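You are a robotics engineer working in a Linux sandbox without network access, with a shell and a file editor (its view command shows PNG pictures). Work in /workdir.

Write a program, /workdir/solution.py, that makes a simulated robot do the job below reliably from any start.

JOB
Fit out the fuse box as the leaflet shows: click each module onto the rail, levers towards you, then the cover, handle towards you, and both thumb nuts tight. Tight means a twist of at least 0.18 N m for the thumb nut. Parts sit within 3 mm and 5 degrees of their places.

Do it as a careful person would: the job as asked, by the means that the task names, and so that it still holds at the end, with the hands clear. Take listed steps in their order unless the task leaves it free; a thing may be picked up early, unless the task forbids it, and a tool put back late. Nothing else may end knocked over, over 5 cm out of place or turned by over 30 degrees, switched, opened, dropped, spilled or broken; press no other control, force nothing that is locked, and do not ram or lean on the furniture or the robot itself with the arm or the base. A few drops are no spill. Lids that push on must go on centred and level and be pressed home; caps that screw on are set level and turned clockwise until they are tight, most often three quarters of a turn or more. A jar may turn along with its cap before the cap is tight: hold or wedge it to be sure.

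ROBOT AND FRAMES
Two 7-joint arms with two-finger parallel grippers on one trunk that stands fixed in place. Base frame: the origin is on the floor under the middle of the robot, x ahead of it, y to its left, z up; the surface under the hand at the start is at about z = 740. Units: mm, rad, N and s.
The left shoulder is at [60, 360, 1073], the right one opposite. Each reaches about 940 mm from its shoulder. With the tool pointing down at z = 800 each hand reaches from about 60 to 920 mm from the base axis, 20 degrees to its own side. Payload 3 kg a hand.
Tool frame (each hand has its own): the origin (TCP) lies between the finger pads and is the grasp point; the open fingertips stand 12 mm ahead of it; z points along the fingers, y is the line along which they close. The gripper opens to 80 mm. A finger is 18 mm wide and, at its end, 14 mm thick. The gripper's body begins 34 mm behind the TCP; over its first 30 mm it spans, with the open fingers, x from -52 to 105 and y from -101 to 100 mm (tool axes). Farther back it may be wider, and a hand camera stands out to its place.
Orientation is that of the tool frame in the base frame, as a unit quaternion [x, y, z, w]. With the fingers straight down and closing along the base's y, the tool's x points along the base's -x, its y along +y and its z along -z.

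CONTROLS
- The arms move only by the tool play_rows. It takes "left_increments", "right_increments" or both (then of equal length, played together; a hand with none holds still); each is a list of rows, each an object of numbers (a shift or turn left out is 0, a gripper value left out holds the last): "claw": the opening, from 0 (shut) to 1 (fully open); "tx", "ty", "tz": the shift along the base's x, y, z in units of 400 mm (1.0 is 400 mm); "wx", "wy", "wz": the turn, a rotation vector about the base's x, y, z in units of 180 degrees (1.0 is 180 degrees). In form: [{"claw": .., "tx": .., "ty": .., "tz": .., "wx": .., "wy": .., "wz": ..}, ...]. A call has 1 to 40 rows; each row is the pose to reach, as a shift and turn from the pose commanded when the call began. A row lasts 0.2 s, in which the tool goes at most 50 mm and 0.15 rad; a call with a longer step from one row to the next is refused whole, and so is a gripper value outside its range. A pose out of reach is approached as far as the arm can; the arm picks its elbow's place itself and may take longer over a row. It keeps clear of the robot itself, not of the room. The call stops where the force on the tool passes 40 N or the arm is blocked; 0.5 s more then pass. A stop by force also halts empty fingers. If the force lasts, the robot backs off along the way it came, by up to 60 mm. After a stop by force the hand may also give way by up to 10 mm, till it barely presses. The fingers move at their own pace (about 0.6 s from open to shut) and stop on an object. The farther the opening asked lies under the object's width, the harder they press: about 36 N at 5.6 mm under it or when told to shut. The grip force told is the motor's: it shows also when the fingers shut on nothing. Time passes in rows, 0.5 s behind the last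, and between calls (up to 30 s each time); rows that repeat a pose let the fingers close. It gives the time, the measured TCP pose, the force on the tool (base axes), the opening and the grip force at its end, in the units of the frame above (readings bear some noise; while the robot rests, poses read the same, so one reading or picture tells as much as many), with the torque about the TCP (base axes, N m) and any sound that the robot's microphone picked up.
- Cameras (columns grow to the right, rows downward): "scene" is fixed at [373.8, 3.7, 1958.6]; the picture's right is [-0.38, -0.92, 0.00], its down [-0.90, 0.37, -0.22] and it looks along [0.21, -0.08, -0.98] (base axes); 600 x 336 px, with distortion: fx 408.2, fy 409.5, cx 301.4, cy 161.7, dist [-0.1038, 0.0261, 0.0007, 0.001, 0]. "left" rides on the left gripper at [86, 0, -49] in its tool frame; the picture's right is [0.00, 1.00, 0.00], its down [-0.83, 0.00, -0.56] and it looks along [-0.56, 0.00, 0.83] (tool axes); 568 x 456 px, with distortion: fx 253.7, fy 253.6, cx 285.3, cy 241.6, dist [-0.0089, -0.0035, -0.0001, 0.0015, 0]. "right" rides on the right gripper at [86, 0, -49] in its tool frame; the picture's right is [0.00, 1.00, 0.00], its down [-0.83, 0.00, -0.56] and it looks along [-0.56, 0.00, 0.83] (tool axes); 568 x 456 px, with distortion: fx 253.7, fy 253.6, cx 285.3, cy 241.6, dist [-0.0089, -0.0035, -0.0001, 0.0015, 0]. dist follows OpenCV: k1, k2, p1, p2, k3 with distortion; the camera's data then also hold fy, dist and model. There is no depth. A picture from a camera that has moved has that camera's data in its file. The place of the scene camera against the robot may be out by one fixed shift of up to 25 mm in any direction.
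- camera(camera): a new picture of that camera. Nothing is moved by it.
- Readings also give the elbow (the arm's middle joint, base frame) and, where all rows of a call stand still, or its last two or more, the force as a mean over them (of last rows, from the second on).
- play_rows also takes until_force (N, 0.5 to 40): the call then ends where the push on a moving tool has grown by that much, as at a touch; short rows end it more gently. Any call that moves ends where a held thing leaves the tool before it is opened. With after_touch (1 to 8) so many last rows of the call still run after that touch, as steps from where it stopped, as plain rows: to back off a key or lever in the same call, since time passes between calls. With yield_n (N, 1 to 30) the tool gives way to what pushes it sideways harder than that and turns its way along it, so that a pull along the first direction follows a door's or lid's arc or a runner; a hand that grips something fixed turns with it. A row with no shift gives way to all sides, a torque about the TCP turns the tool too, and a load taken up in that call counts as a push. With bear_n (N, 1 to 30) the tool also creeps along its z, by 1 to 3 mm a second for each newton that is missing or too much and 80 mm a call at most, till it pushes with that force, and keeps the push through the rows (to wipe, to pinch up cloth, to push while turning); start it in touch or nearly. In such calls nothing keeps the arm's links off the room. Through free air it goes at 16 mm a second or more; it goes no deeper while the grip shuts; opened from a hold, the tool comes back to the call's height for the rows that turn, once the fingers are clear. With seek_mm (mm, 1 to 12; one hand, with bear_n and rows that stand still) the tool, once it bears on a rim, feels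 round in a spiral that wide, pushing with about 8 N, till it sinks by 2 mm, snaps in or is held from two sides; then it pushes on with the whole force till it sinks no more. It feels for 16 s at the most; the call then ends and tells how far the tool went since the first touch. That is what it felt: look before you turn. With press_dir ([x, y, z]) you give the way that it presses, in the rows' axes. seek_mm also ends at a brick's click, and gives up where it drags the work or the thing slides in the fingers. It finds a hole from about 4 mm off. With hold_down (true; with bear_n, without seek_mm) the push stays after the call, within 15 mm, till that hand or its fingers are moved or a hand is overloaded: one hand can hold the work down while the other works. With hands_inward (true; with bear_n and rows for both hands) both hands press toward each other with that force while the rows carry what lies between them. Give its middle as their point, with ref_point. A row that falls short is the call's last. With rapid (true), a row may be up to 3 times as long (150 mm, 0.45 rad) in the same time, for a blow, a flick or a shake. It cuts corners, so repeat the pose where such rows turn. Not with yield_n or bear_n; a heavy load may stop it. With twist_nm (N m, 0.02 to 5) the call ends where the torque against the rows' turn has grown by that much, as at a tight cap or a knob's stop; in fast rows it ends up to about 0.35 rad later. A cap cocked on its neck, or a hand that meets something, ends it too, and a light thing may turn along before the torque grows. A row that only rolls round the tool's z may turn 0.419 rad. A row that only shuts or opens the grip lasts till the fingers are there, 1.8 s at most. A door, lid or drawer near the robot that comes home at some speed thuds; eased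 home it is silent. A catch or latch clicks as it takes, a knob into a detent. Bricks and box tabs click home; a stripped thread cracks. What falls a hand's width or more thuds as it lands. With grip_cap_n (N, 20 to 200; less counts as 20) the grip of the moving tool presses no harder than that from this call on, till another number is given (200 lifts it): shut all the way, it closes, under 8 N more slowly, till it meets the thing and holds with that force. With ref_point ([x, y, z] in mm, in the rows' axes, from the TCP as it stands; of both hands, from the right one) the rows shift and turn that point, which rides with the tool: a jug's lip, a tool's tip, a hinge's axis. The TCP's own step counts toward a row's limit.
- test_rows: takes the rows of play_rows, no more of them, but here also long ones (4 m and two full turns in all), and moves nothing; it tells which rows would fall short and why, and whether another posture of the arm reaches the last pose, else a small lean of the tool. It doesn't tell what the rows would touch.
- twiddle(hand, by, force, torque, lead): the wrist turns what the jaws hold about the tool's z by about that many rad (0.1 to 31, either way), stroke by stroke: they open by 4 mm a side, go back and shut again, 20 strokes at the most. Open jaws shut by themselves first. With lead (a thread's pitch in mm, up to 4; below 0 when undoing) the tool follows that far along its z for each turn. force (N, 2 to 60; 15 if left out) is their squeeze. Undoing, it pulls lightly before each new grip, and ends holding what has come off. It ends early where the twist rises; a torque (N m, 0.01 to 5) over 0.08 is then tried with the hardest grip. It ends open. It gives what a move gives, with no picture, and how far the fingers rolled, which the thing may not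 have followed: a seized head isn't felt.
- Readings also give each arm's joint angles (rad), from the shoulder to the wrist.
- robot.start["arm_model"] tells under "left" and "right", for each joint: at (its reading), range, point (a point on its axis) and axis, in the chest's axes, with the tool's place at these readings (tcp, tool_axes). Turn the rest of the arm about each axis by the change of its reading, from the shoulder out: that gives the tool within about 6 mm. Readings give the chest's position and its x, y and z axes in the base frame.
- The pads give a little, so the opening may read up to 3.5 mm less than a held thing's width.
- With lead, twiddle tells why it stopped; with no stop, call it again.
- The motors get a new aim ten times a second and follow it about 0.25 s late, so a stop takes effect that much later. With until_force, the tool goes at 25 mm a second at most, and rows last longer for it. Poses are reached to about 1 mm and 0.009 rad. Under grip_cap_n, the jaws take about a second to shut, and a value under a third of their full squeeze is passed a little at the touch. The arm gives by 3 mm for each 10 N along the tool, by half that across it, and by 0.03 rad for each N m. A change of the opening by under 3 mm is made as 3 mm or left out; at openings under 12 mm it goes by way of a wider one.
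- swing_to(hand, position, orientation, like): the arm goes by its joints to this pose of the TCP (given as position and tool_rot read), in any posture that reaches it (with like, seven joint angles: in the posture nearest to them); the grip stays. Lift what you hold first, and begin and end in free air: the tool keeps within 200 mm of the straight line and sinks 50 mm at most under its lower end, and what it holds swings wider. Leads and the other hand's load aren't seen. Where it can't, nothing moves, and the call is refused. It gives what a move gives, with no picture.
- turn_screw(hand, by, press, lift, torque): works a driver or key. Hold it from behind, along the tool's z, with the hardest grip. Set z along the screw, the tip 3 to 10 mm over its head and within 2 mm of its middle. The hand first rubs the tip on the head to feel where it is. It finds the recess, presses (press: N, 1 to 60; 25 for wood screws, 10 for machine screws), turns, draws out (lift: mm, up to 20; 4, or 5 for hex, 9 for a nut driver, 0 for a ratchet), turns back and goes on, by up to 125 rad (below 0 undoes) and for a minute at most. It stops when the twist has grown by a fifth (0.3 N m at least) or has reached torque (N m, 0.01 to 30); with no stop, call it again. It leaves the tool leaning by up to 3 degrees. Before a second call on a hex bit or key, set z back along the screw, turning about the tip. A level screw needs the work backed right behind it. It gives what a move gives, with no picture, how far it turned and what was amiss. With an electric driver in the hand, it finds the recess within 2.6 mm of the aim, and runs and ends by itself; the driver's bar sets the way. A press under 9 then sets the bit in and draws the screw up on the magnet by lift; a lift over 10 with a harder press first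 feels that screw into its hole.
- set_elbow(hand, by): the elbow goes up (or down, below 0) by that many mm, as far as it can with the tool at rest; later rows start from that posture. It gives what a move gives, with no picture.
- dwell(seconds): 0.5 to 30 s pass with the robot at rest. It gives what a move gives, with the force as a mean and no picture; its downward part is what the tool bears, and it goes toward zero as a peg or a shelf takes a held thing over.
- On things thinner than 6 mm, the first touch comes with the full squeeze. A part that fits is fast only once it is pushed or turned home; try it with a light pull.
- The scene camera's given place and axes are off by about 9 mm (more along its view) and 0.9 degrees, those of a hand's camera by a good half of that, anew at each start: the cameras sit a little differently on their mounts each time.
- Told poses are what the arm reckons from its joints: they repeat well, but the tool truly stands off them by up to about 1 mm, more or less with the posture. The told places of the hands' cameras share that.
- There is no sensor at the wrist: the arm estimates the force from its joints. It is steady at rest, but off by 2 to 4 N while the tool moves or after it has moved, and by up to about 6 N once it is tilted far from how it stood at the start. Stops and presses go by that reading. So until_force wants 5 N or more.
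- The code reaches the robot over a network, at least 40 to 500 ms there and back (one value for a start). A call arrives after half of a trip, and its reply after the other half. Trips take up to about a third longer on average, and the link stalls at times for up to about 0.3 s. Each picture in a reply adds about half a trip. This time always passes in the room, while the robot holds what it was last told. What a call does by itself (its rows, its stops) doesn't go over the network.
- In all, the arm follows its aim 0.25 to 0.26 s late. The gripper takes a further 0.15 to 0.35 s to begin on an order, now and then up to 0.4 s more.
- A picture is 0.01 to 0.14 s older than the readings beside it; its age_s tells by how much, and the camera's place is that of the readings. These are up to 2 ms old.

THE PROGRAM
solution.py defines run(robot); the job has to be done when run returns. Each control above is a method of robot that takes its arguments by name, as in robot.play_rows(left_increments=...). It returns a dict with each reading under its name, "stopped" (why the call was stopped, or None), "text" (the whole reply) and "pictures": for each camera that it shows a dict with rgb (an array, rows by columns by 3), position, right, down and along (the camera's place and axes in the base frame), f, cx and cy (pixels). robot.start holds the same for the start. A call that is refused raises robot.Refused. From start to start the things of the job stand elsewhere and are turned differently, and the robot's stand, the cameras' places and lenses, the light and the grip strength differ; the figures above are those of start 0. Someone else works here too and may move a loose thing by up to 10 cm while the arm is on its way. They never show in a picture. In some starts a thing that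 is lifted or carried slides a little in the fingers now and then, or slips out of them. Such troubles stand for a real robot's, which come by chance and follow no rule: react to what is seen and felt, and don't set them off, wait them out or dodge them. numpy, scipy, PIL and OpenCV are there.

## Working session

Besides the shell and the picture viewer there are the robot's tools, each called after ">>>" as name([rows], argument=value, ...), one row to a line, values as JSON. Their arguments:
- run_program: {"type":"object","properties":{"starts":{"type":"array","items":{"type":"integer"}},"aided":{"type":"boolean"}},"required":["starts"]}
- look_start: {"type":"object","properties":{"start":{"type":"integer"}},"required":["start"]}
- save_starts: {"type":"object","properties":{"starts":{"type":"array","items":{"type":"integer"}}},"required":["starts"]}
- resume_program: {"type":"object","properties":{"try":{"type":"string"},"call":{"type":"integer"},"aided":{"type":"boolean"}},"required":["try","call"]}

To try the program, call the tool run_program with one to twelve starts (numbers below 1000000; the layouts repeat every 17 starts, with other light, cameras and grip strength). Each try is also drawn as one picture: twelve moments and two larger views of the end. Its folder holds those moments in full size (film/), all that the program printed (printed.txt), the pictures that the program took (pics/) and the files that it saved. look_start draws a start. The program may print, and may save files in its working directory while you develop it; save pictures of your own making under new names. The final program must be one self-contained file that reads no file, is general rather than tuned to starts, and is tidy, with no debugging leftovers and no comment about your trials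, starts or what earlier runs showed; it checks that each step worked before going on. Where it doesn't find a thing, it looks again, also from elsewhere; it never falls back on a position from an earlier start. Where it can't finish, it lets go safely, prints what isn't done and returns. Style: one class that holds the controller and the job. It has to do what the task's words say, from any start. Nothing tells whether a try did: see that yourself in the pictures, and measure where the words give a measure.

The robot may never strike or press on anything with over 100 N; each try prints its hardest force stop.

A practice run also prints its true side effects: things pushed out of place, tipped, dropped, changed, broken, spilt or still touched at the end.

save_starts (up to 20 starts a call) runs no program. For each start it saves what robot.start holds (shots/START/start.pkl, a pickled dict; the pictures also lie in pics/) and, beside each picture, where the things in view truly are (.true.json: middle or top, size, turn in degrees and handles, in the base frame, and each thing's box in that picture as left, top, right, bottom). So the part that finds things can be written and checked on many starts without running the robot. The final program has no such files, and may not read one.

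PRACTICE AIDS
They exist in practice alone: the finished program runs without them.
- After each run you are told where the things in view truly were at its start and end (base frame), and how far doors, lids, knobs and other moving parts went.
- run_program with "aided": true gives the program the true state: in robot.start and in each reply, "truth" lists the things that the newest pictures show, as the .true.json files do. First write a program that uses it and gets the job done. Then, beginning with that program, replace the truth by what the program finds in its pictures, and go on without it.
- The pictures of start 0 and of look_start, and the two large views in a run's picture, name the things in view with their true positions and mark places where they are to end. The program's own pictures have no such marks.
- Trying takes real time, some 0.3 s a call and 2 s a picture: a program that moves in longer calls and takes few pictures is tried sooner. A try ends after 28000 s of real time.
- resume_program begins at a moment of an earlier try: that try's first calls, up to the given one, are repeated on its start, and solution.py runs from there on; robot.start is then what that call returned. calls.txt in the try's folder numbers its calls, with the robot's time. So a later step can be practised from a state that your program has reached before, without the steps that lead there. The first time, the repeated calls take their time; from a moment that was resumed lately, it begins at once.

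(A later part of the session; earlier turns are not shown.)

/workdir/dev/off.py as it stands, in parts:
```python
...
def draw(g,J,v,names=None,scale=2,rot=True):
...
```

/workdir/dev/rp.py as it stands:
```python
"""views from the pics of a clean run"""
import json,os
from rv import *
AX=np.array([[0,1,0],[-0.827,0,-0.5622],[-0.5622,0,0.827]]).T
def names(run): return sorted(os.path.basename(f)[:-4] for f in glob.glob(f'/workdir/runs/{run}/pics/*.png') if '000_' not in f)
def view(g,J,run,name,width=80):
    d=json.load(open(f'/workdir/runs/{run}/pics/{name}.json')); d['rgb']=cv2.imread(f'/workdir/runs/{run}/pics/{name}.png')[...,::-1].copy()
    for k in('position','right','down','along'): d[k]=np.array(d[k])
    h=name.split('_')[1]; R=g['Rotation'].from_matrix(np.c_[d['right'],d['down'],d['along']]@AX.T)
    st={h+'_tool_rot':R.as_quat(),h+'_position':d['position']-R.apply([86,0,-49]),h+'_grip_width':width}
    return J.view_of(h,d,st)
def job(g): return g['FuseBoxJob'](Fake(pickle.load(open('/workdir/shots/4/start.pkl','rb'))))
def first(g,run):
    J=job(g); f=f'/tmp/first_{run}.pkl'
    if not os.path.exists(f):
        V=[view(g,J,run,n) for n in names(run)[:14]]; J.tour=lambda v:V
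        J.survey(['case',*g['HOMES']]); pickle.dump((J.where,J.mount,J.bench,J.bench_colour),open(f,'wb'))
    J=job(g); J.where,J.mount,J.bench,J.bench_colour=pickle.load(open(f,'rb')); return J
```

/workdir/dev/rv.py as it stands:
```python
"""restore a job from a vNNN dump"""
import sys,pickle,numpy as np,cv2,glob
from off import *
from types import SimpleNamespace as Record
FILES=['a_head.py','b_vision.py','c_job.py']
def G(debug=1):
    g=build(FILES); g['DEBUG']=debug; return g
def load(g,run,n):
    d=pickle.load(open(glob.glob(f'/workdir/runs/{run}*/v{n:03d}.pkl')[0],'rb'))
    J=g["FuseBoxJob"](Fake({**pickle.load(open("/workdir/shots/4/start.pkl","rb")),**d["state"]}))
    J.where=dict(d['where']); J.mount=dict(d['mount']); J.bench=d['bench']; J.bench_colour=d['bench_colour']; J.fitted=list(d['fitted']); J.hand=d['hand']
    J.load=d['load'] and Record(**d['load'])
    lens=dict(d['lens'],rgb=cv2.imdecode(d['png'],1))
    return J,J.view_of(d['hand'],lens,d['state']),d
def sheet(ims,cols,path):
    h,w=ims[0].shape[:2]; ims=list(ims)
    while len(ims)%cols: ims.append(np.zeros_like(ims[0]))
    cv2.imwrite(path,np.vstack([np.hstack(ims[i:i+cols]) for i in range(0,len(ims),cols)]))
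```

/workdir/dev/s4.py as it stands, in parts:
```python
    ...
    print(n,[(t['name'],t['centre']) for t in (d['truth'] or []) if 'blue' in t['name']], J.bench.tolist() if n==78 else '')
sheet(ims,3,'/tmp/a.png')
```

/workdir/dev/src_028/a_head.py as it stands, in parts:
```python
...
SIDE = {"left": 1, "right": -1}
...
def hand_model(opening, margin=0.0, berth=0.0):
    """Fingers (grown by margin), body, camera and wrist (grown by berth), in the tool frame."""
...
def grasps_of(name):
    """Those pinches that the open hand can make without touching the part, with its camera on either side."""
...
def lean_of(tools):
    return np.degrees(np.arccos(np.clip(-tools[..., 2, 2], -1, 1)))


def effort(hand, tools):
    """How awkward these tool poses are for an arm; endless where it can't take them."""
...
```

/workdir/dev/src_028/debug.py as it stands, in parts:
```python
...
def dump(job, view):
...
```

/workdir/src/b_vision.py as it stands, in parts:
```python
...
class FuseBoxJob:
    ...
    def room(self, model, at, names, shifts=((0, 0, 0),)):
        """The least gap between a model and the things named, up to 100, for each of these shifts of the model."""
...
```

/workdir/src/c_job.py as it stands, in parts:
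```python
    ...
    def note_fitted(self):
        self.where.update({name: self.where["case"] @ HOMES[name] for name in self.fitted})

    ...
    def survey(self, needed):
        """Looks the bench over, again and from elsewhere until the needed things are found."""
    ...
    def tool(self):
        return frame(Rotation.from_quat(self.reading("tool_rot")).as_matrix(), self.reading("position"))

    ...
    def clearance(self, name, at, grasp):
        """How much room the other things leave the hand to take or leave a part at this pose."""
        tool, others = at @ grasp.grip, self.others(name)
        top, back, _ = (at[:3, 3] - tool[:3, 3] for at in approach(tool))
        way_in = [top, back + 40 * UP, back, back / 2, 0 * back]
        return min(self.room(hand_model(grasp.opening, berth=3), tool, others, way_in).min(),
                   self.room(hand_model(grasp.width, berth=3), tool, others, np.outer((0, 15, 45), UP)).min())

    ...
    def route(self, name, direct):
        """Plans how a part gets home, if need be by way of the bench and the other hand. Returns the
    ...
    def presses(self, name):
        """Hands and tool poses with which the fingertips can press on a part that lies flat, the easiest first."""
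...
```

View /workdir/runs/028_start307/film.png

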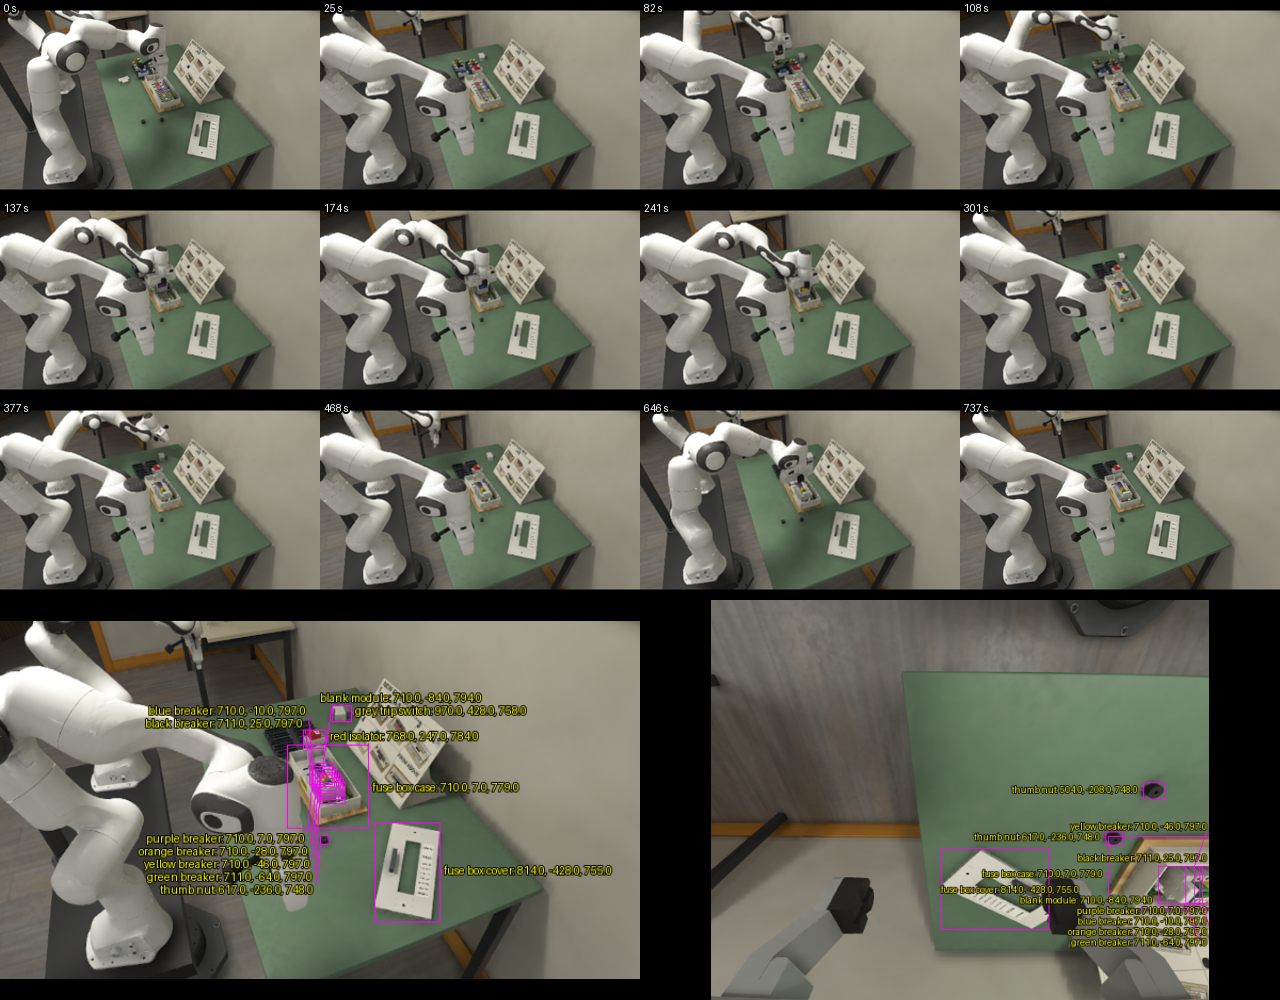

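View /workdir/runs/028_start309/film.png

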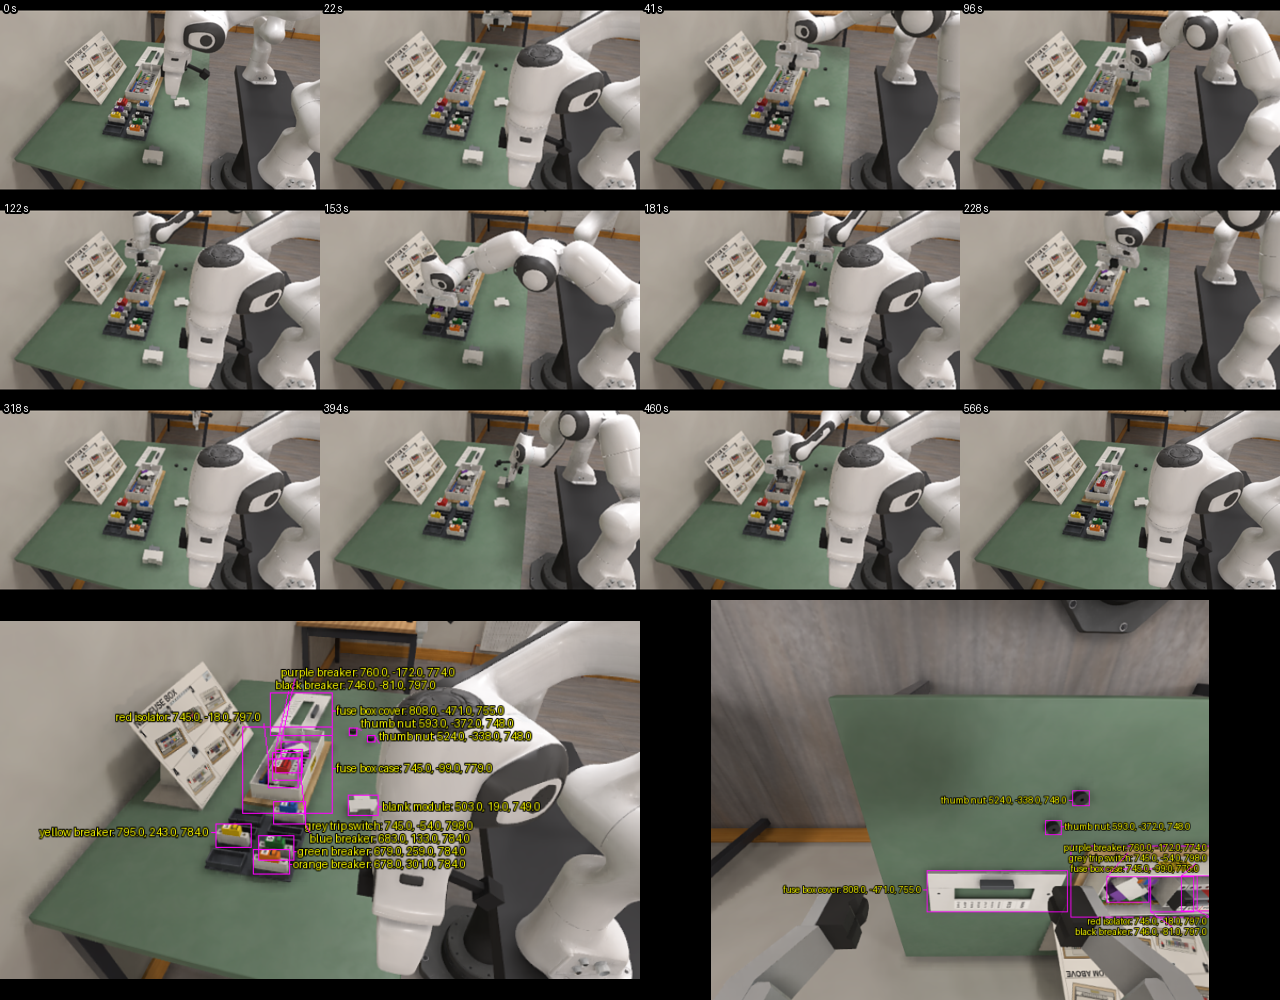

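```bash
cd /workdir; sed -n 195,335p runs/028_start307/calls.txt | grep -v -E "swing_to|camera" | cut -c1-160 | tr '\n' ';'; echo; ls runs/028_start307/pics/*.png | xargs -n1 basename | tr '\n' ' '; echo; cat src/debug.py; cat dev/off.py; head -c 600 runs/028_start307/pics/372_left.json
```

```text
195 287.2 s play_rows;196 288.3 s play_rows;197 289.4 s play_rows;198 290.7 s play_rows;199 292.2 s play_rows;200 293.7 s play_rows;202 296.6 s play_rows;204 301.3 s play_rows;206 304.7 s test_rows;208 306.8 s play_rows;210 309.6 s play_rows;211 311.6 s play_rows;212 313.0 s play_rows;213 314.6 s play_rows;216 318.9 s test_rows;217 320.2 s play_rows;219 325.5 s play_rows;220 326.8 s play_rows;221 328.3 s play_rows;222 329.8 s play_rows;223 331.6 s play_rows;225 334.6 s test_rows;227 336.3 s play_rows;229 339.3 s play_rows;230 341.8 s play_rows;231 343.3 s play_rows;232 344.6 s play_rows;234 347.5 s test_rows;235 348.4 s play_rows;236 349.4 s play_rows;238 351.2 s play_rows;240 356.0 s play_rows;242 357.8 s play_rows;243 358.8 s play_rows;244 359.9 s play_rows;245 361.0 s play_rows;246 362.1 s play_rows;247 363.2 s play_rows;248 364.7 s play_rows;249 366.2 s play_rows;251 368.9 s play_rows;253 373.2 s play_rows;255 377.4 s test_rows;257 379.4 s play_rows;258 382.4 s play_rows;259 385.6 s play_rows;260 387.1 s play_rows;261 388.8 s play_rows;293 444.6 s play_rows;295 448.6 s test_rows;297 450.4 s play_rows;298 453.4 s play_rows;299 455.0 s play_rows;300 461.2 s play_rows;301 462.8 s play_rows;302 464.3 s play_rows;
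000_left.png 000_right.png 000_scene.png 003_right.png 006_right.png 008_right.png 011_right.png 013_right.png 016_right.png 018_right.png 022_left.png 024_left.png 027_left.png 029_left.png 032_left.png 034_left.png 037_left.png 042_left.png 044_left.png 055_left.png 058_left.png 071_left.png 076_left.png 078_left.png 089_left.png 091_left.png 105_left.png 110_left.png 112_left.png 122_left.png 125_left.png 137_left.png 141_left.png 144_left.png 154_left.png 156_left.png 168_left.png 173_left.png 175_left.png 185_left.png 187_left.png 202_left.png 206_left.png 208_left.png 218_left.png 220_left.png 232_left.png 239_right.png 241_right.png 251_right.png 260_right.png 262_right.png 271_right.png 273_right.png 276_right.png 285_right.png 292_left.png 298_left.png 300_left.png 302_left.png 305_left.png 307_left.png 309_left.png 311_left.png 313_left.png 316_right.png 318_right.png 321_right.png 323_right.png 325_right.png 327_right.png 329_right.png 335_left.png 342_left.png 345_left.png 347_left.png 349_left.png 351_left.png 353_left.png 355_left.png 357_left.png 360_right.png 363_right.png 365_right.png 367_right.png 369_right.png 371_right.png 373_right.png 375_right.png 378_right.png 380_right.png 382_right.png 384_right.png 386_right.png 388_right.png 391_left.png 393_left.png 395_left.png 398_left.png 400_left.png 402_left.png 404_left.png 408_left.png 416_left.png 418_left.png 420_left.png 422_left.png 424_left.png 426_left.png 428_left.png 430_left.png 433_right.png 436_right.png 438_right.png 440_right.png 442_right.png 444_right.png 446_right.png 448_right.png 450_right.png 452_right.png 455_right.png 457_right.png 459_right.png 461_right.png 464_left.png 466_left.png 468_left.png 470_left.png 472_left.png 474_left.png 476_left.png 479_left.png 481_left.png 483_left.png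 485_left.png 487_left.png 489_left.png 491_left.png 494_right.png 496_right.png 498_right.png 500_right.png 502_right.png 504_right.png 507_right.png 


DEBUG = 1
TIME_LIMIT = 2400
import pickle as _pickle, time as _time
np.set_printoptions(precision=2, suppress=True, linewidth=200)
_n = [0]


def dump(job, view):
    _n[0] += 1
    lens = {k: v for k, v in view.lens.items() if k != "rgb"}
    png = cv2.imencode(".png", np.asarray(view.lens["rgb"]))[1]
    state = {k: v for k, v in job.readings.items() if k.startswith(("left", "right", "time"))}
    _pickle.dump(dict(lens=lens, png=png, hand=view.hand, state=state, where=dict(job.where), mount=dict(job.mount), bench=job.bench,
                      bench_colour=job.bench_colour, load=job.load and dict(vars(job.load)), fitted=list(job.fitted), truth=job.readings.get("truth")),
                 open(f"v{_n[0]:03d}.pkl", "wb"))
    print(f"  [v{_n[0]:03d}]", view.hand, view.tool[:3, 3], "t", job.readings["time_s"], "cpu", round(_time.process_time()))


def trace_move(job, target, options):
    r = job.readings
    extra = [l[:160] for l in r["text"].split("\n") if not l.startswith(("left_", "right_", "chest", "time_s", "truth", "stops so far", "left joints", "right joints"))]
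    miss = offset(job.tool(), target) * [1, 1, 1, 57.3, 57.3, 57.3]
    print("      >", job.hand[0], target[:3, 3].round(1), "miss", miss.round(1), "F", job.reading("force"), "w", job.reading("grip_width"), options or "", *extra)


def trace_plan(job, name, chain, places, holds, tools, cost, count):
    print("  plan", name, "weighed", count, "cpu", round(_time.process_time()))
    for place, hold in chain:
        hand, g = holds[hold]
        t = tools[place, hold]
        print("     ", place, hand, "part", places[place][:3, 3].round(), places[place][2, :3].round(1), "grip", g.grip[:3, 3].round(1), "w", g.width, "lean", round(float(lean_of(t))),
              "yaw", round(heading(t[:3, 1]) - 90), "posture", np.round(posture(hand, t)), "cost", round(cost[place, hold], 2))
import sys,pickle,glob,time,numpy as np,cv2
np.set_printoptions(precision=2,suppress=True,linewidth=220)
def build(files):
    src=''.join(open('/workdir/src/'+f).read() for f in files); g={}; exec(compile(src,'sol','exec'),g); return g
class Fake:
    class Refused(Exception): pass
    def __init__(s,start): s.start=start
def folder(k): return glob.glob(f'/workdir/runs/00[89]_start{k}/')[0]
def pics(k): return [pickle.load(open(p,'rb')) for p in sorted(glob.glob(folder(k)+'p0*.pkl'))]
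def handof(d): return 'left' if np.linalg.norm(np.array(d['position'])-d['state']['left_position'])<150 else 'right'
def truthposes(g,truths):
    T={}
    for t in truths: T[t['name']+(str(round(t['centre'][0]/5)) if 'nut' in t['name'] else '')]=t
    pose=g['pose']; W={}; nuts=list(g['NUTS'])
    for n,t in T.items():
        x,y,z=t['centre']; yaw=t['yaw']+90
        if 'case' in n: W['case']=pose(x,y,740,yaw)
        elif 'cover' in n: W['cover']=pose(x,y,t['foot_top_z'][0],yaw)
        elif 'holder' in n: W['holder']=pose(x,y,740,yaw)
        elif 'leaflet' in n: W['leaflet']=pose(x,y,740,yaw)@pose(-96,0,0,pitch=20)
        elif 'nut' in n:
            if nuts: W[nuts.pop(0)]=pose(x,y,t['foot_top_z'][0])
        else:
            k=n.split()[0]; h=34 if k=='blank' else 37.5
            if t['tilt']<20: W[k]=pose(x,y,z-h,yaw)
            else: W[k]=[pose(x,y,z,t['yaw']+s*r,0,r)@pose(0,0,-h) for r in (90,-90) for s in (1,-1)]
    return W
def draw(g,J,v,names=None,scale=2,rot=True):
    im=cv2.resize(np.asarray(v.lens['rgb'])[:,:,::-1].copy(),None,fx=scale,fy=scale,interpolation=cv2.INTER_CUBIC)
    for n in names or J.where:
        m=J.match_edges(v,n,2)
        if m is None: continue
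        uv=g['project'](v.lens,g['carry'](np.linalg.inv(J.eye(v))@J.where[n],m.points))
        for u,e in zip(uv,m.miss): cv2.circle(im,tuple(int(x) for x in np.round((u+.5)*scale-.5)),1,(0,255,255) if e<1 else (0,0,255),-1)
    return cv2.rotate(im,cv2.ROTATE_180) if rot else imhead: cannot open 'runs/028_start307/pics/372_left.json' for reading: No such file or directory
```

```bash
cd /workdir; cat runs/028_start309/calls.txt | sed -n 55,130p | cut -c1-160 | tr '\n' ';'; echo; ls runs/028_start309/pics/*.png | xargs -n1 basename | tr '\n' ' '; cat dev/stress.py; cat dev/dry.py; cat dev/ed.py
```

```text
55 110.5 s play_rows;56 110.6 s camera;57 113.7 s play_rows;58 115.6 s play_rows;59 117.0 s play_rows;60 118.3 s play_rows;61 120.8 s swing_to;62 121.0 s test_rows;63 121.8 s play_rows;64 122.6 s play_rows;65 122.8 s camera;66 127.3 s play_rows;67 127.4 s camera;68 128.8 s play_rows;69 130.2 s play_rows;70 131.3 s play_rows;71 132.3 s play_rows;72 133.4 s play_rows;73 134.4 s play_rows;74 135.5 s play_rows;75 136.9 s play_rows;76 138.4 s play_rows;77 138.5 s camera;78 141.1 s play_rows;79 144.1 s swing_to;80 145.3 s play_rows;81 148.4 s swing_to;82 148.6 s test_rows;83 148.8 s camera;84 150.3 s play_rows;85 150.5 s camera;86 153.3 s play_rows;87 155.3 s play_rows;88 156.7 s play_rows;89 158.1 s play_rows;90 160.6 s swing_to;91 160.8 s test_rows;92 162.0 s play_rows;93 162.2 s camera;94 167.3 s play_rows;95 168.6 s play_rows;96 170.1 s play_rows;97 171.5 s play_rows;98 173.6 s play_rows;99 177.2 s swing_to;100 178.4 s play_rows;101 180.9 s swing_to;102 181.1 s test_rows;103 181.3 s camera;104 182.7 s play_rows;105 182.8 s camera;106 185.4 s play_rows;107 186.9 s play_rows;108 188.3 s play_rows;109 189.6 s play_rows;110 192.2 s swing_to;111 193.7 s play_rows;112 195.3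 s play_rows;113 198.6 s swing_to;114 198.7 s camera;115 201.1 s swing_to;116 201.3 s camera;117 203.7 s swing_to;118 203.8 s camera;119 207.3 s swing_to;120 207.5 s camera;121 210.1 s swing_to;122 210.2 s camera;123 213.1 s swing_to;124 213.3 s camera;125 215.3 s swing_to;126 215.5 s camera;127 218.1 s swing_to;128 220.5 s swing_to;129 220.6 s camera;130 223.1 s swing_to;
000_left.png 000_right.png 000_scene.png 004_right.png 006_right.png 009_right.png 011_right.png 014_right.png 016_right.png 019_right.png 023_left.png 025_left.png 027_left.png 030_left.png 032_left.png 035_left.png 037_left.png 042_left.png 044_left.png 054_left.png 067_right.png 069_right.png 080_right.png 082_right.png 094_right.png 101_left.png 103_left.png 113_left.png 125_right.png 127_right.png 137_right.png 139_right.png 142_right.png 144_right.png 146_right.png 148_right.png 151_right.png 154_left.png 156_left.png 158_left.png 161_left.png 163_left.png 165_left.png 167_left.png 170_left.png 172_left.png 174_left.png 176_left.png 178_left.png 180_left.png 183_left.png 186_right.png 188_right.png 190_right.png 193_right.png 195_right.png 197_right.png 199_right.png 202_right.png 204_right.png 206_right.png 208_right.png 210_right.png 212_right.png 214_right.png 218_left.png 220_left.png 222_left.png 224_left.png 226_left.png 229_left.png 231_left.png 235_left.png 237_left.png 246_left.png 255_left.png 257_left.png 267_left.png 277_right.png 279_right.png 289_right.png 291_right.png 301_right.png 307_left.png 309_left.png 319_left.png 321_left.png 334_left.png 338_left.png 340_left.png 342_left.png 344_left.png 346_left.png 348_left.png 350_left.png 353_right.png 355_right.png 358_right.png 360_right.png 362_right.png 364_right.png 366_right.png 

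# ---- practice harness: lets parts go on purpose, to exercise the recovery
TIME_LIMIT = 2200
_S = {}


def _wants(job, where):
    if "rng" not in _S:
        _S["rng"] = rng = np.random.default_rng(int(abs(job.robot.start["left_position"][0]) * 10 + job.robot.start["pictures"]["scene"]["f"] * 100))
        _S["plan"] = {name: rng.choice(["lift", "swing", "swing", "none"]) for name in HOMES}
        _S["plan"]["cover"] = rng.choice(["lift", "swing", "none", "none"])
        print("STRESS PLAN", _S["plan"])
    if job.load and _S["plan"].get(job.load.name) == where and job.load.name not in job.fitted:
        if where == "swing" and _S["rng"].random() < 0.35:
            return False
        del _S["plan"][job.load.name]
        return True


def _release(job):
    print("STRESS DROP", job.load.name, job.tool()[:3, 3], "t", job.readings["time_s"])
    job.order("play_rows", **job.rows([job.tool()] * 3, job.tool(), job.load.width + 10))
    job.check_load()


_swing, _move, _pick = FuseBoxJob.swing, FuseBoxJob.move, FuseBoxJob.pick


def swing(self, end, angles, splits=3):
    if splits == 3 and _wants(self, "swing"):
        line = np.linspace(self.reading("joint angles"), angles, 13)
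        i = _S["rng"].integers(2, 13)
        _swing(self, linkage(self.arms[self.hand], line)[0][i], line[i])
        _release(self)
    return _swing(self, end, angles, splits)


def move(self, *stops, **kw):
    if _S.get("picking") and self.load and _wants(self, "lift"):
        _move(self, nudged(self.tool(), _S["rng"].uniform(0.05, 1) * (stops[-1][:3, 3] - self.tool()[:3, 3])))
        _release(self)
    return _move(self, *stops, **kw)


def pick(self, name, grasp):
    _S["picking"] = True
    try:
        return _pick(self, name, grasp)
    finally:
        _S["picking"] = False


FuseBoxJob.swing, FuseBoxJob.move, FuseBoxJob.pick = swing, move, pick
# kinematic dry run of the whole job with a fake robot and no vision
from off import *
g=build(['a_head.py','b_vision.py','c_job.py','debug.py']); globals().update({k:v for k,v in g.items() if not k.startswith('__')})
import os; g['DEBUG']=int(os.environ.get('D',0))
class Dry:
    class Refused(Exception): pass
    def __init__(s,k):
        s.start=pickle.load(open(f'/workdir/shots/{k%17}/start.pkl','rb')); s.st={a:b for a,b in s.start.items() if a!='pictures'}
        s.arms={h:arm_of(s.start,h) for h in SIDE}; s.log=[]; s.width=None; s.tw=0
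    def tool(s,h): return frame(Rotation.from_quat(s.st[h+'_tool_rot']).as_matrix(),s.st[h+'_position'])
    def put(s,h,T,q):
        s.st[h+'_position']=T[:3,3].copy(); s.st[h+'_tool_rot']=Rotation.from_matrix(T[:3,:3]).as_quat(); s.st[h+'_joint angles']=q
    def play_rows(s,**kw):
        h='left' if 'left_increments' in kw else 'right'; T0=s.tool(h); s.st['text']='snap'; s.st['stopped']=None
        rows=kw[h+'_increments']; r=rows[-1]
        T=nudged(T0,np.array([r[k] for k in('tx','ty','tz')])*400,np.array([r[k] for k in('wx','wy','wz')])*np.pi)
        if 'until_force' in kw and s.J.load and s.J.load.name not in NUTS: T=nudged(T,UP*max(0,TABLE-lowest(s.J.load.name,T@inv(s.J.load.grip))))
        if 'bear_n' in kw and s.J.load and s.J.load.name in NUTS and len(rows)==6: T=nudged(T,3.3*UP)
        q,c=solve_arm(s.arms[h],T,np.array([s.st[h+'_joint angles']]))
        if np.isinf(c[0]): s.log.append(f'SHORT{T[:3,3].round()}')
        s.put(h,T,q[0]); s.st['time_s']+=0.2*len(rows)+0.8
        if 'claw' in r: s.st[h+'_grip_width']=r['claw']*80 or s.width
        return dict(s.st)
    def swing_to(s,hand,position,orientation,like):
        T=linkage(s.arms[hand],np.linspace(s.st[hand+'_joint angles'],like,20))[0]
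        if s.J.load and lean_of(T).max()>8 and sum(norm(offset(a,b)[3:]) for a,b in zip(T,T[1:]))>3: s.log.append('REFUSED'); raise s.Refused('no way')
        s.st['stopped']=None
        s.st['time_s']+=3.5; s.put(hand,frame(Rotation.from_quat(orientation).as_matrix(),position),np.array(like)); return dict(s.st)
    def dwell(s,**kw): return dict(s.st)
    def test_rows(s,**kw): return {'text':''}
    def twiddle(s,**kw): return {**s.st,'stopped':'torque asked for'}
class J_(FuseBoxJob):
    def look(s): return None
    def survey(s,n): s.unsure=False; return True
    def lies_as_noted(s,n): return True
    def measure_grip(s,v): pass
    def measure_case(s,v): pass
    def has_slid(s): return False
    def fit(s,*a): return [Record(bold=np.ones(100),miss=np.zeros(100),allowed=1)]
    def run_down(s): return True
    def pick(s,name,grasp):
        s.robot.width=grasp.width; a=s.where[name]@grasp.grip; s.robot.log.append(f"{name[:3]}:{s.hand[0]}{grasp.width}/{lean_of(a):.0f}"); super().pick(name,grasp)
    def drag(s,name): s.robot.log.append('DRAG'); return super().drag(name)
    def swing(s,end,angles,splits=3):
        if splits<3: s.robot.log.append('via')
        super().swing(end,angles,splits)
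if __name__=='__main__':
  for k in map(int,sys.argv[1:]):
    R=Dry(k); J=R.J=J_(R); J.where,J.mount,J.bench,J.bench_colour=pickle.load(open(f'/tmp/est{k}.pkl','rb')); t0=time.time()
    J.run()
    print(k%17,'cpu',round(time.time()-t0),'sim',round(R.st['time_s']),' '.join(R.log),flush=True)
def sub(path, *pairs):
    s=open('/workdir/src/'+path).read()
    for a,b in pairs:
        assert s.count(a)==1,(s.count(a),a)
        s=s.replace(a,b)
    open('/workdir/src/'+path,'w').write(s)
def method(path, name, new):
    """replace a whole method (or delete it with new='')"""
    s=open('/workdir/src/'+path).read()
    i=s.index(f'    def {name}(')
    ends=[j for j in (s.find('\n    def ',i), s.find('\n    # ---',i), s.find('\n\ndef ',i)) if j>0]
    j=min(ends) if ends else len(s)
    s=s[:i]+new.strip('\n')+'\n'+s[j:] if new else s[:i]+s[j+1:]
    open('/workdir/src/'+path,'w').write(s)
```

```bash
cd /workdir/dev; export OMP_NUM_THREADS=1 OPENBLAS_NUM_THREADS=1; cat > u1.py <<'E'
from rp import *
g=G(0); run='028_start307'; J=first(g,run)
print('bench',J.bench)
for n,a in J.where.items(): print(n,a[:3,3],a[2,:3],round(g['heading'](a[:3,0])))
ims=[]
for n in ['292_left','298_left','300_left','335_left','342_left','345_left','408_left','416_left','418_left']:
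    v=view(g,J,run,n); print(n,v.tool[:3,3],g['lean_of'](v.tool))
    im=draw(g,J,v,['grey'],scale=1); cv2.putText(im,n,(5,20),0,0.6,(0,0,255),2); ims.append(im)
sheet(ims,3,'/tmp/a.png')
E
python3 u1.py
```

```text
bench [[1140.  640.]
 [1010.  650.]
 [ 340.  650.]
 [ 330. -630.]
 [ 650. -640.]
 [1070. -640.]
 [1100. -630.]
 [1120. -430.]]
case [709.94   7.42 739.98] [0. 0. 1.] 0
leaflet [906.76  13.92 740.03] [-0.5   0.    0.87] 1
cover [ 814.61 -427.38  740.09] [0. 0. 1.] -37
purple [767.7  300.83 746.53] [0.   0.01 1.  ] 0
blue [651.66 238.9  746.78] [0.   0.01 1.  ] 0
orange [651.72 406.7  746.5 ] [0.01 0.01 1.  ] 0
yellow [767.78 344.63 746.96] [0.01 0.01 1.  ] 0
green [651.57 364.69 746.7 ] [0.   0.01 1.  ] 0
red [767.89 248.01 746.59] [0.01 0.01 1.  ] 0
holder [709.41 322.61 739.97] [0. 0. 1.] 0
black [651.53 322.54 746.82] [ 0. -0.  1.] 0
grey [864.34 456.64 757.58] [-0. -1.  0.] -101
blank [492.39 288.27 748.51] [-0. -1. -0.] -173
first nut [ 616.97 -235.94  739.92] [ 0. -0.  1.] 120
second nut [ 504.04 -207.9   739.82] [-0. -0.  1.] -10
292_left [891.31 452.1  921.18] 29.87388582920755
298_left [832.41 472.89 921.45] 30.366141063055448
300_left [ 479.45  400.12 1001.09] 9.94093215405676
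335_left [950.9  420.74 920.92] 60.13419325686186
342_left [810.96 500.32 921.22] 60.01184121452989
345_left [ 479.2   400.24 1000.91] 10.078083432365778
408_left [951.14 431.89 921.42] 59.94296266325957
416_left [952.45 433.53 922.03] 59.724641848253505
418_left [ 479.31  400.26 1001.02] 10.066972989148105
```

View /tmp/a.png

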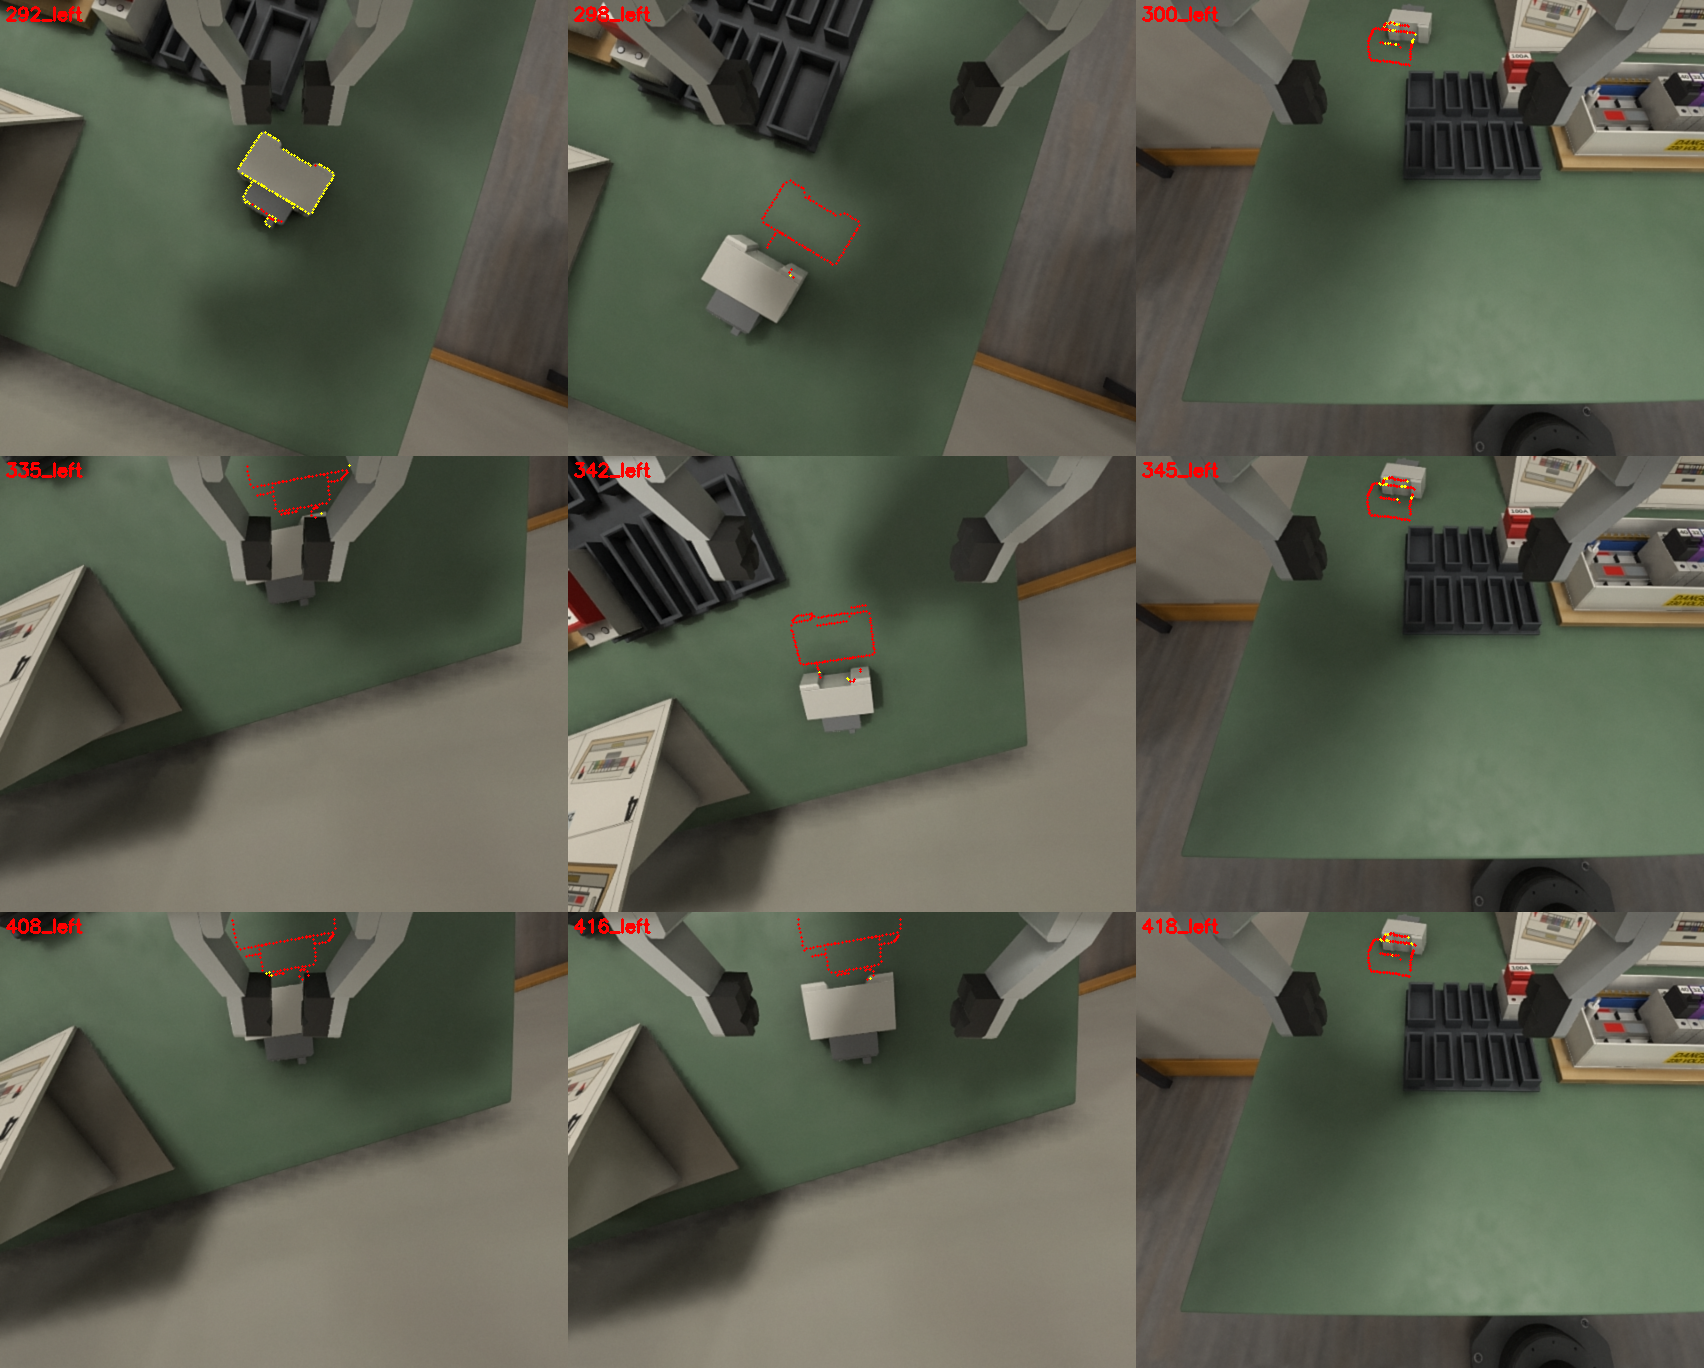

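```bash
cd /workdir/dev; export OMP_NUM_THREADS=1 OPENBLAS_NUM_THREADS=1; cat > u2.py <<'E'
from rp import *
g=G(0); run='028_start309'; J=first(g,run); globals().update({k:v for k,v in g.items() if not k.startswith('__')})
J.fitted=['black']; J.note_fitted(); del J.where['purple']
N=[n for n in names(run) if 137<=int(n[:3])<=167]; V=[view(g,J,run,n) for n in N]; J.tour=lambda v:V
print(J.survey(['case','purple']))
for n,a in J.where.items(): print(n,a[:3,3],a[2,:3],round(g['heading'](a[:3,0])))
pickle.dump((J.where,J.mount,J.bench,J.bench_colour),open('/tmp/s309.pkl','wb'))
print(inv(J.where['case'])@J.where['purple'])
ims=[]
for n in ['125_right','127_right','142_right','144_right','146_right','148_right']:
    v=view(g,J,run,n); print(n,v.tool[:3,3],g['lean_of'](v.tool))
    im=draw(g,J,v,['purple'],scale=1); cv2.putText(im,n,(5,20),0,0.6,(0,0,255),2); ims.append(im)
sheet(ims,3,'/tmp/a.png')
J.hand='right'
print('route',J.route('purple',True)); print('presses',len(J.presses('purple')))
at=J.where['purple']
rows=[]
for gr in grasps_of('purple'):
    t=at@gr.grip
    if lean_of(t)<70: rows.append((J.clearance('purple',at,gr),gr.grip[:3,3].round(),gr.width,round(float(lean_of(t))),min(effort(h,t) for h in SIDE), [ (o,J.room(hand_model(gr.opening,berth=3),t,[o])[0].round(1)) for o in ('case','black')]))
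for r in sorted(rows,key=lambda r:-r[0])[:12]: print(r)
E
python3 u2.py
```

```text
Traceback (most recent call last):
  File "/workdir/dev/u2.py", line 5, in <module>
    print(J.survey(['case','purple']))
          ~~~~~~~~^^^^^^^^^^^^^^^^^^^
  File "sol", line 1072, in survey
  File "sol", line 1046, in identify
  File "sol", line 1037, in find_case
  File "sol", line 964, in search
  File "sol", line 949, in candidates
  File "sol", line 948, in <genexpr>
  File "sol", line 857, in proposals
TypeError: 'float' object is not subscriptable
```

View /tmp/a.png

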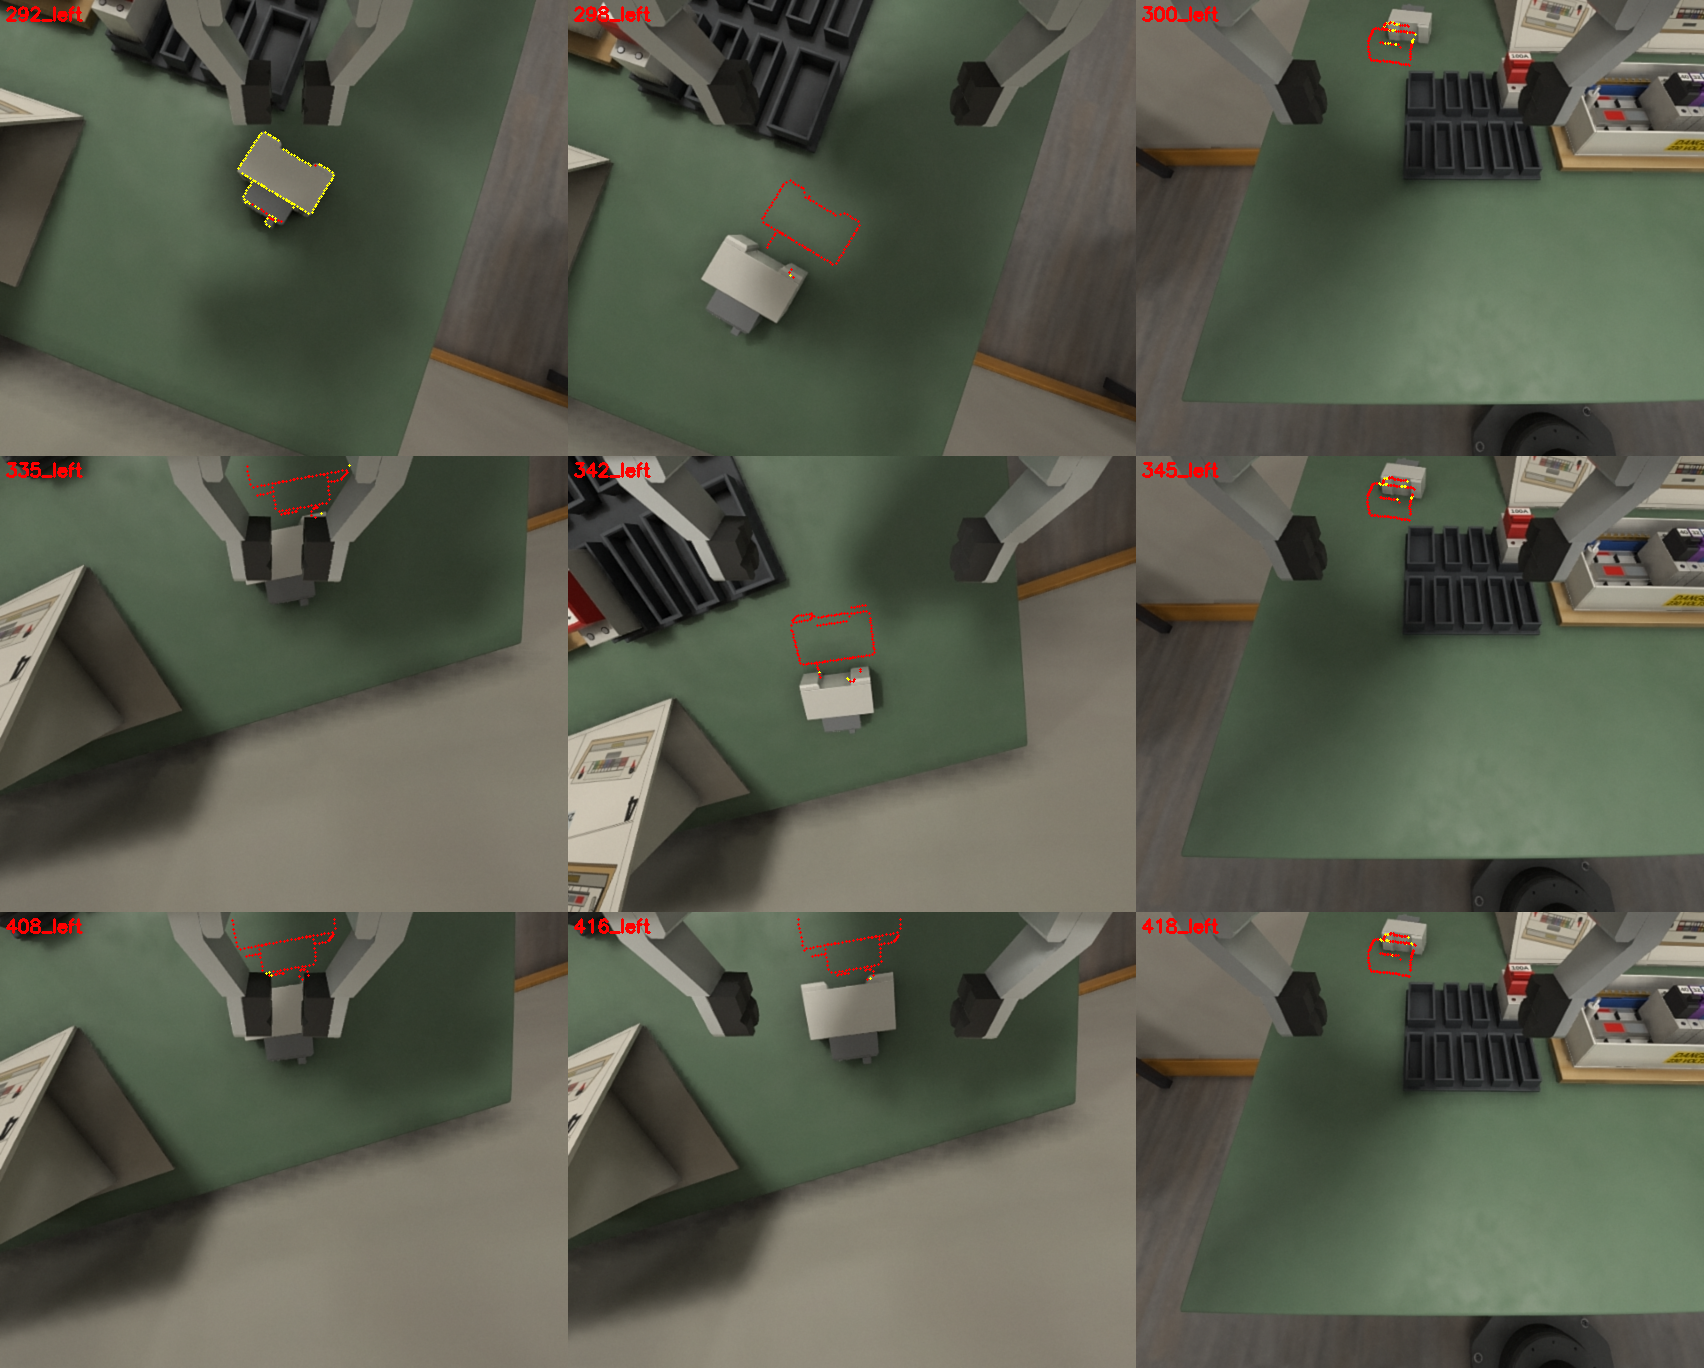

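```bash
cd /workdir/dev; export OMP_NUM_THREADS=1 OPENBLAS_NUM_THREADS=1; sed -i "s/if not k.startswith('__')})/if not k.startswith('__') and k!='run'})/" u2.py; rm /tmp/a.png; python3 u2.py
```

```text
True
case [ 745.37 -100.    739.98] [0. 0. 1.] 0
black [745.43 -82.01 758.98] [0. 0. 1.] 0
leaflet [945.26 -79.4  740.02] [-0.5  -0.    0.87] 0
cover [ 807.38 -472.36  740.14] [ 0. -0.  1.] -1
blue [683.53 131.89 746.08] [ 0. -0.  1.] 1
orange [678.73 299.94 746.07] [0. 0. 1.] 2
yellow [796.26 241.26 746.92] [0.01 0.   1.  ] 2
green [679.93 258.07 745.92] [ 0. -0.  1.] 2
red [799.21 144.   746.6 ] [ 0.01 -0.01  1.  ] 1
holder [738.67 217.58 739.57] [ 0. -0.  1.] 2
grey [567.28 425.26 757.25] [-0. -1. -0.] -175
blank [494.04  50.45 748.43] [ 0.  1. -0.] 16
first nut [ 592.73 -373.18  740.  ] [-0. -0.  1.] 37
second nut [ 523.98 -338.53  740.  ] [0. 0. 1.] 135
purple [ 731.96 -152.66  773.57] [-0.   -0.99  0.12] -130
[[ -0.64   0.09   0.76 -13.22]
 [ -0.77  -0.08  -0.64 -52.7 ]
 [ -0.    -0.99   0.12  33.61]
 [  0.     0.     0.     1.  ]]
125_right [569.39 -83.4  919.03] 0.11598987376529026
127_right [570.44 -82.29 844.35] 0.11014379171151502
142_right [ 719.52 -202.    999.27] 5.0876657054623475
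144_right [ 619.48 -140.48  978.45] 9.823586231778119
146_right [ 479.41 -161.16  998.94] 14.896340676639864
148_right [ 619.89 -170.17  978.97] 9.957652291133074
route None
presses 17
(np.float64(-1.6172405863583066), array([34., -8., 23.]), 46, 7, array(0.02), [('case', np.float64(-1.6)), ('black', np.float64(31.0))])
(np.float64(-1.776101587651418), array([34., -8., 23.]), 46, 7, array(inf), [('case', np.float64(-1.6)), ('black', np.float64(-1.8))])
(np.float64(-4.054451079424339), array([ 0., -8., 58.]), 45, 7, array(0.02), [('case', np.float64(-4.1)), ('black', np.float64(20.5))])
(np.float64(-4.054451079424339), array([ 0., -8., 58.]), 45, 7, array(0.02), [('case', np.float64(-4.1)), ('black', np.float64(1.8))])
(np.float64(-4.336172383564016), array([ 0., -8., 60.]), 45, 6, array(0.06), [('case', np.float64(-4.3)), ('black', np.float64(28.9))])
(np.float64(-4.336172383564016), array([ 0., -8., 60.]), 45, 6, array(0.06), [('case', np.float64(-4.3)), ('black', np.float64(10.7))])
(np.float64(-4.696450689191913), array([ 0., -8., 58.]), 45, 20, array(0.16), [('case', np.float64(-4.7)), ('black', np.float64(14.3))])
(np.float64(-5.335285382177602), array([ 0., -8., 59.]), 45, 20, array(0.16), [('case', np.float64(-5.3)), ('black', np.float64(15.0))])
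(np.float64(-6.044869493232391), array([ 0., -6., 58.]), 45, 7, array(0.02), [('case', np.float64(-6.0)), ('black', np.float64(20.5))])
(np.float64(-6.044869493232391), array([ 0., -6., 58.]), 45, 7, array(0.02), [('case', np.float64(-6.0)), ('black', np.float64(1.8))])
(np.float64(-6.322384449577704), array([ 0., -6., 60.]), 45, 6, array(0.06), [('case', np.float64(-6.3)), ('black', np.float64(29.1))])
(np.float64(-6.322384449577704), array([ 0., -6., 60.]), 45, 6, array(0.06), [('case', np.float64(-6.3)), ('black', np.float64(10.7))])
```

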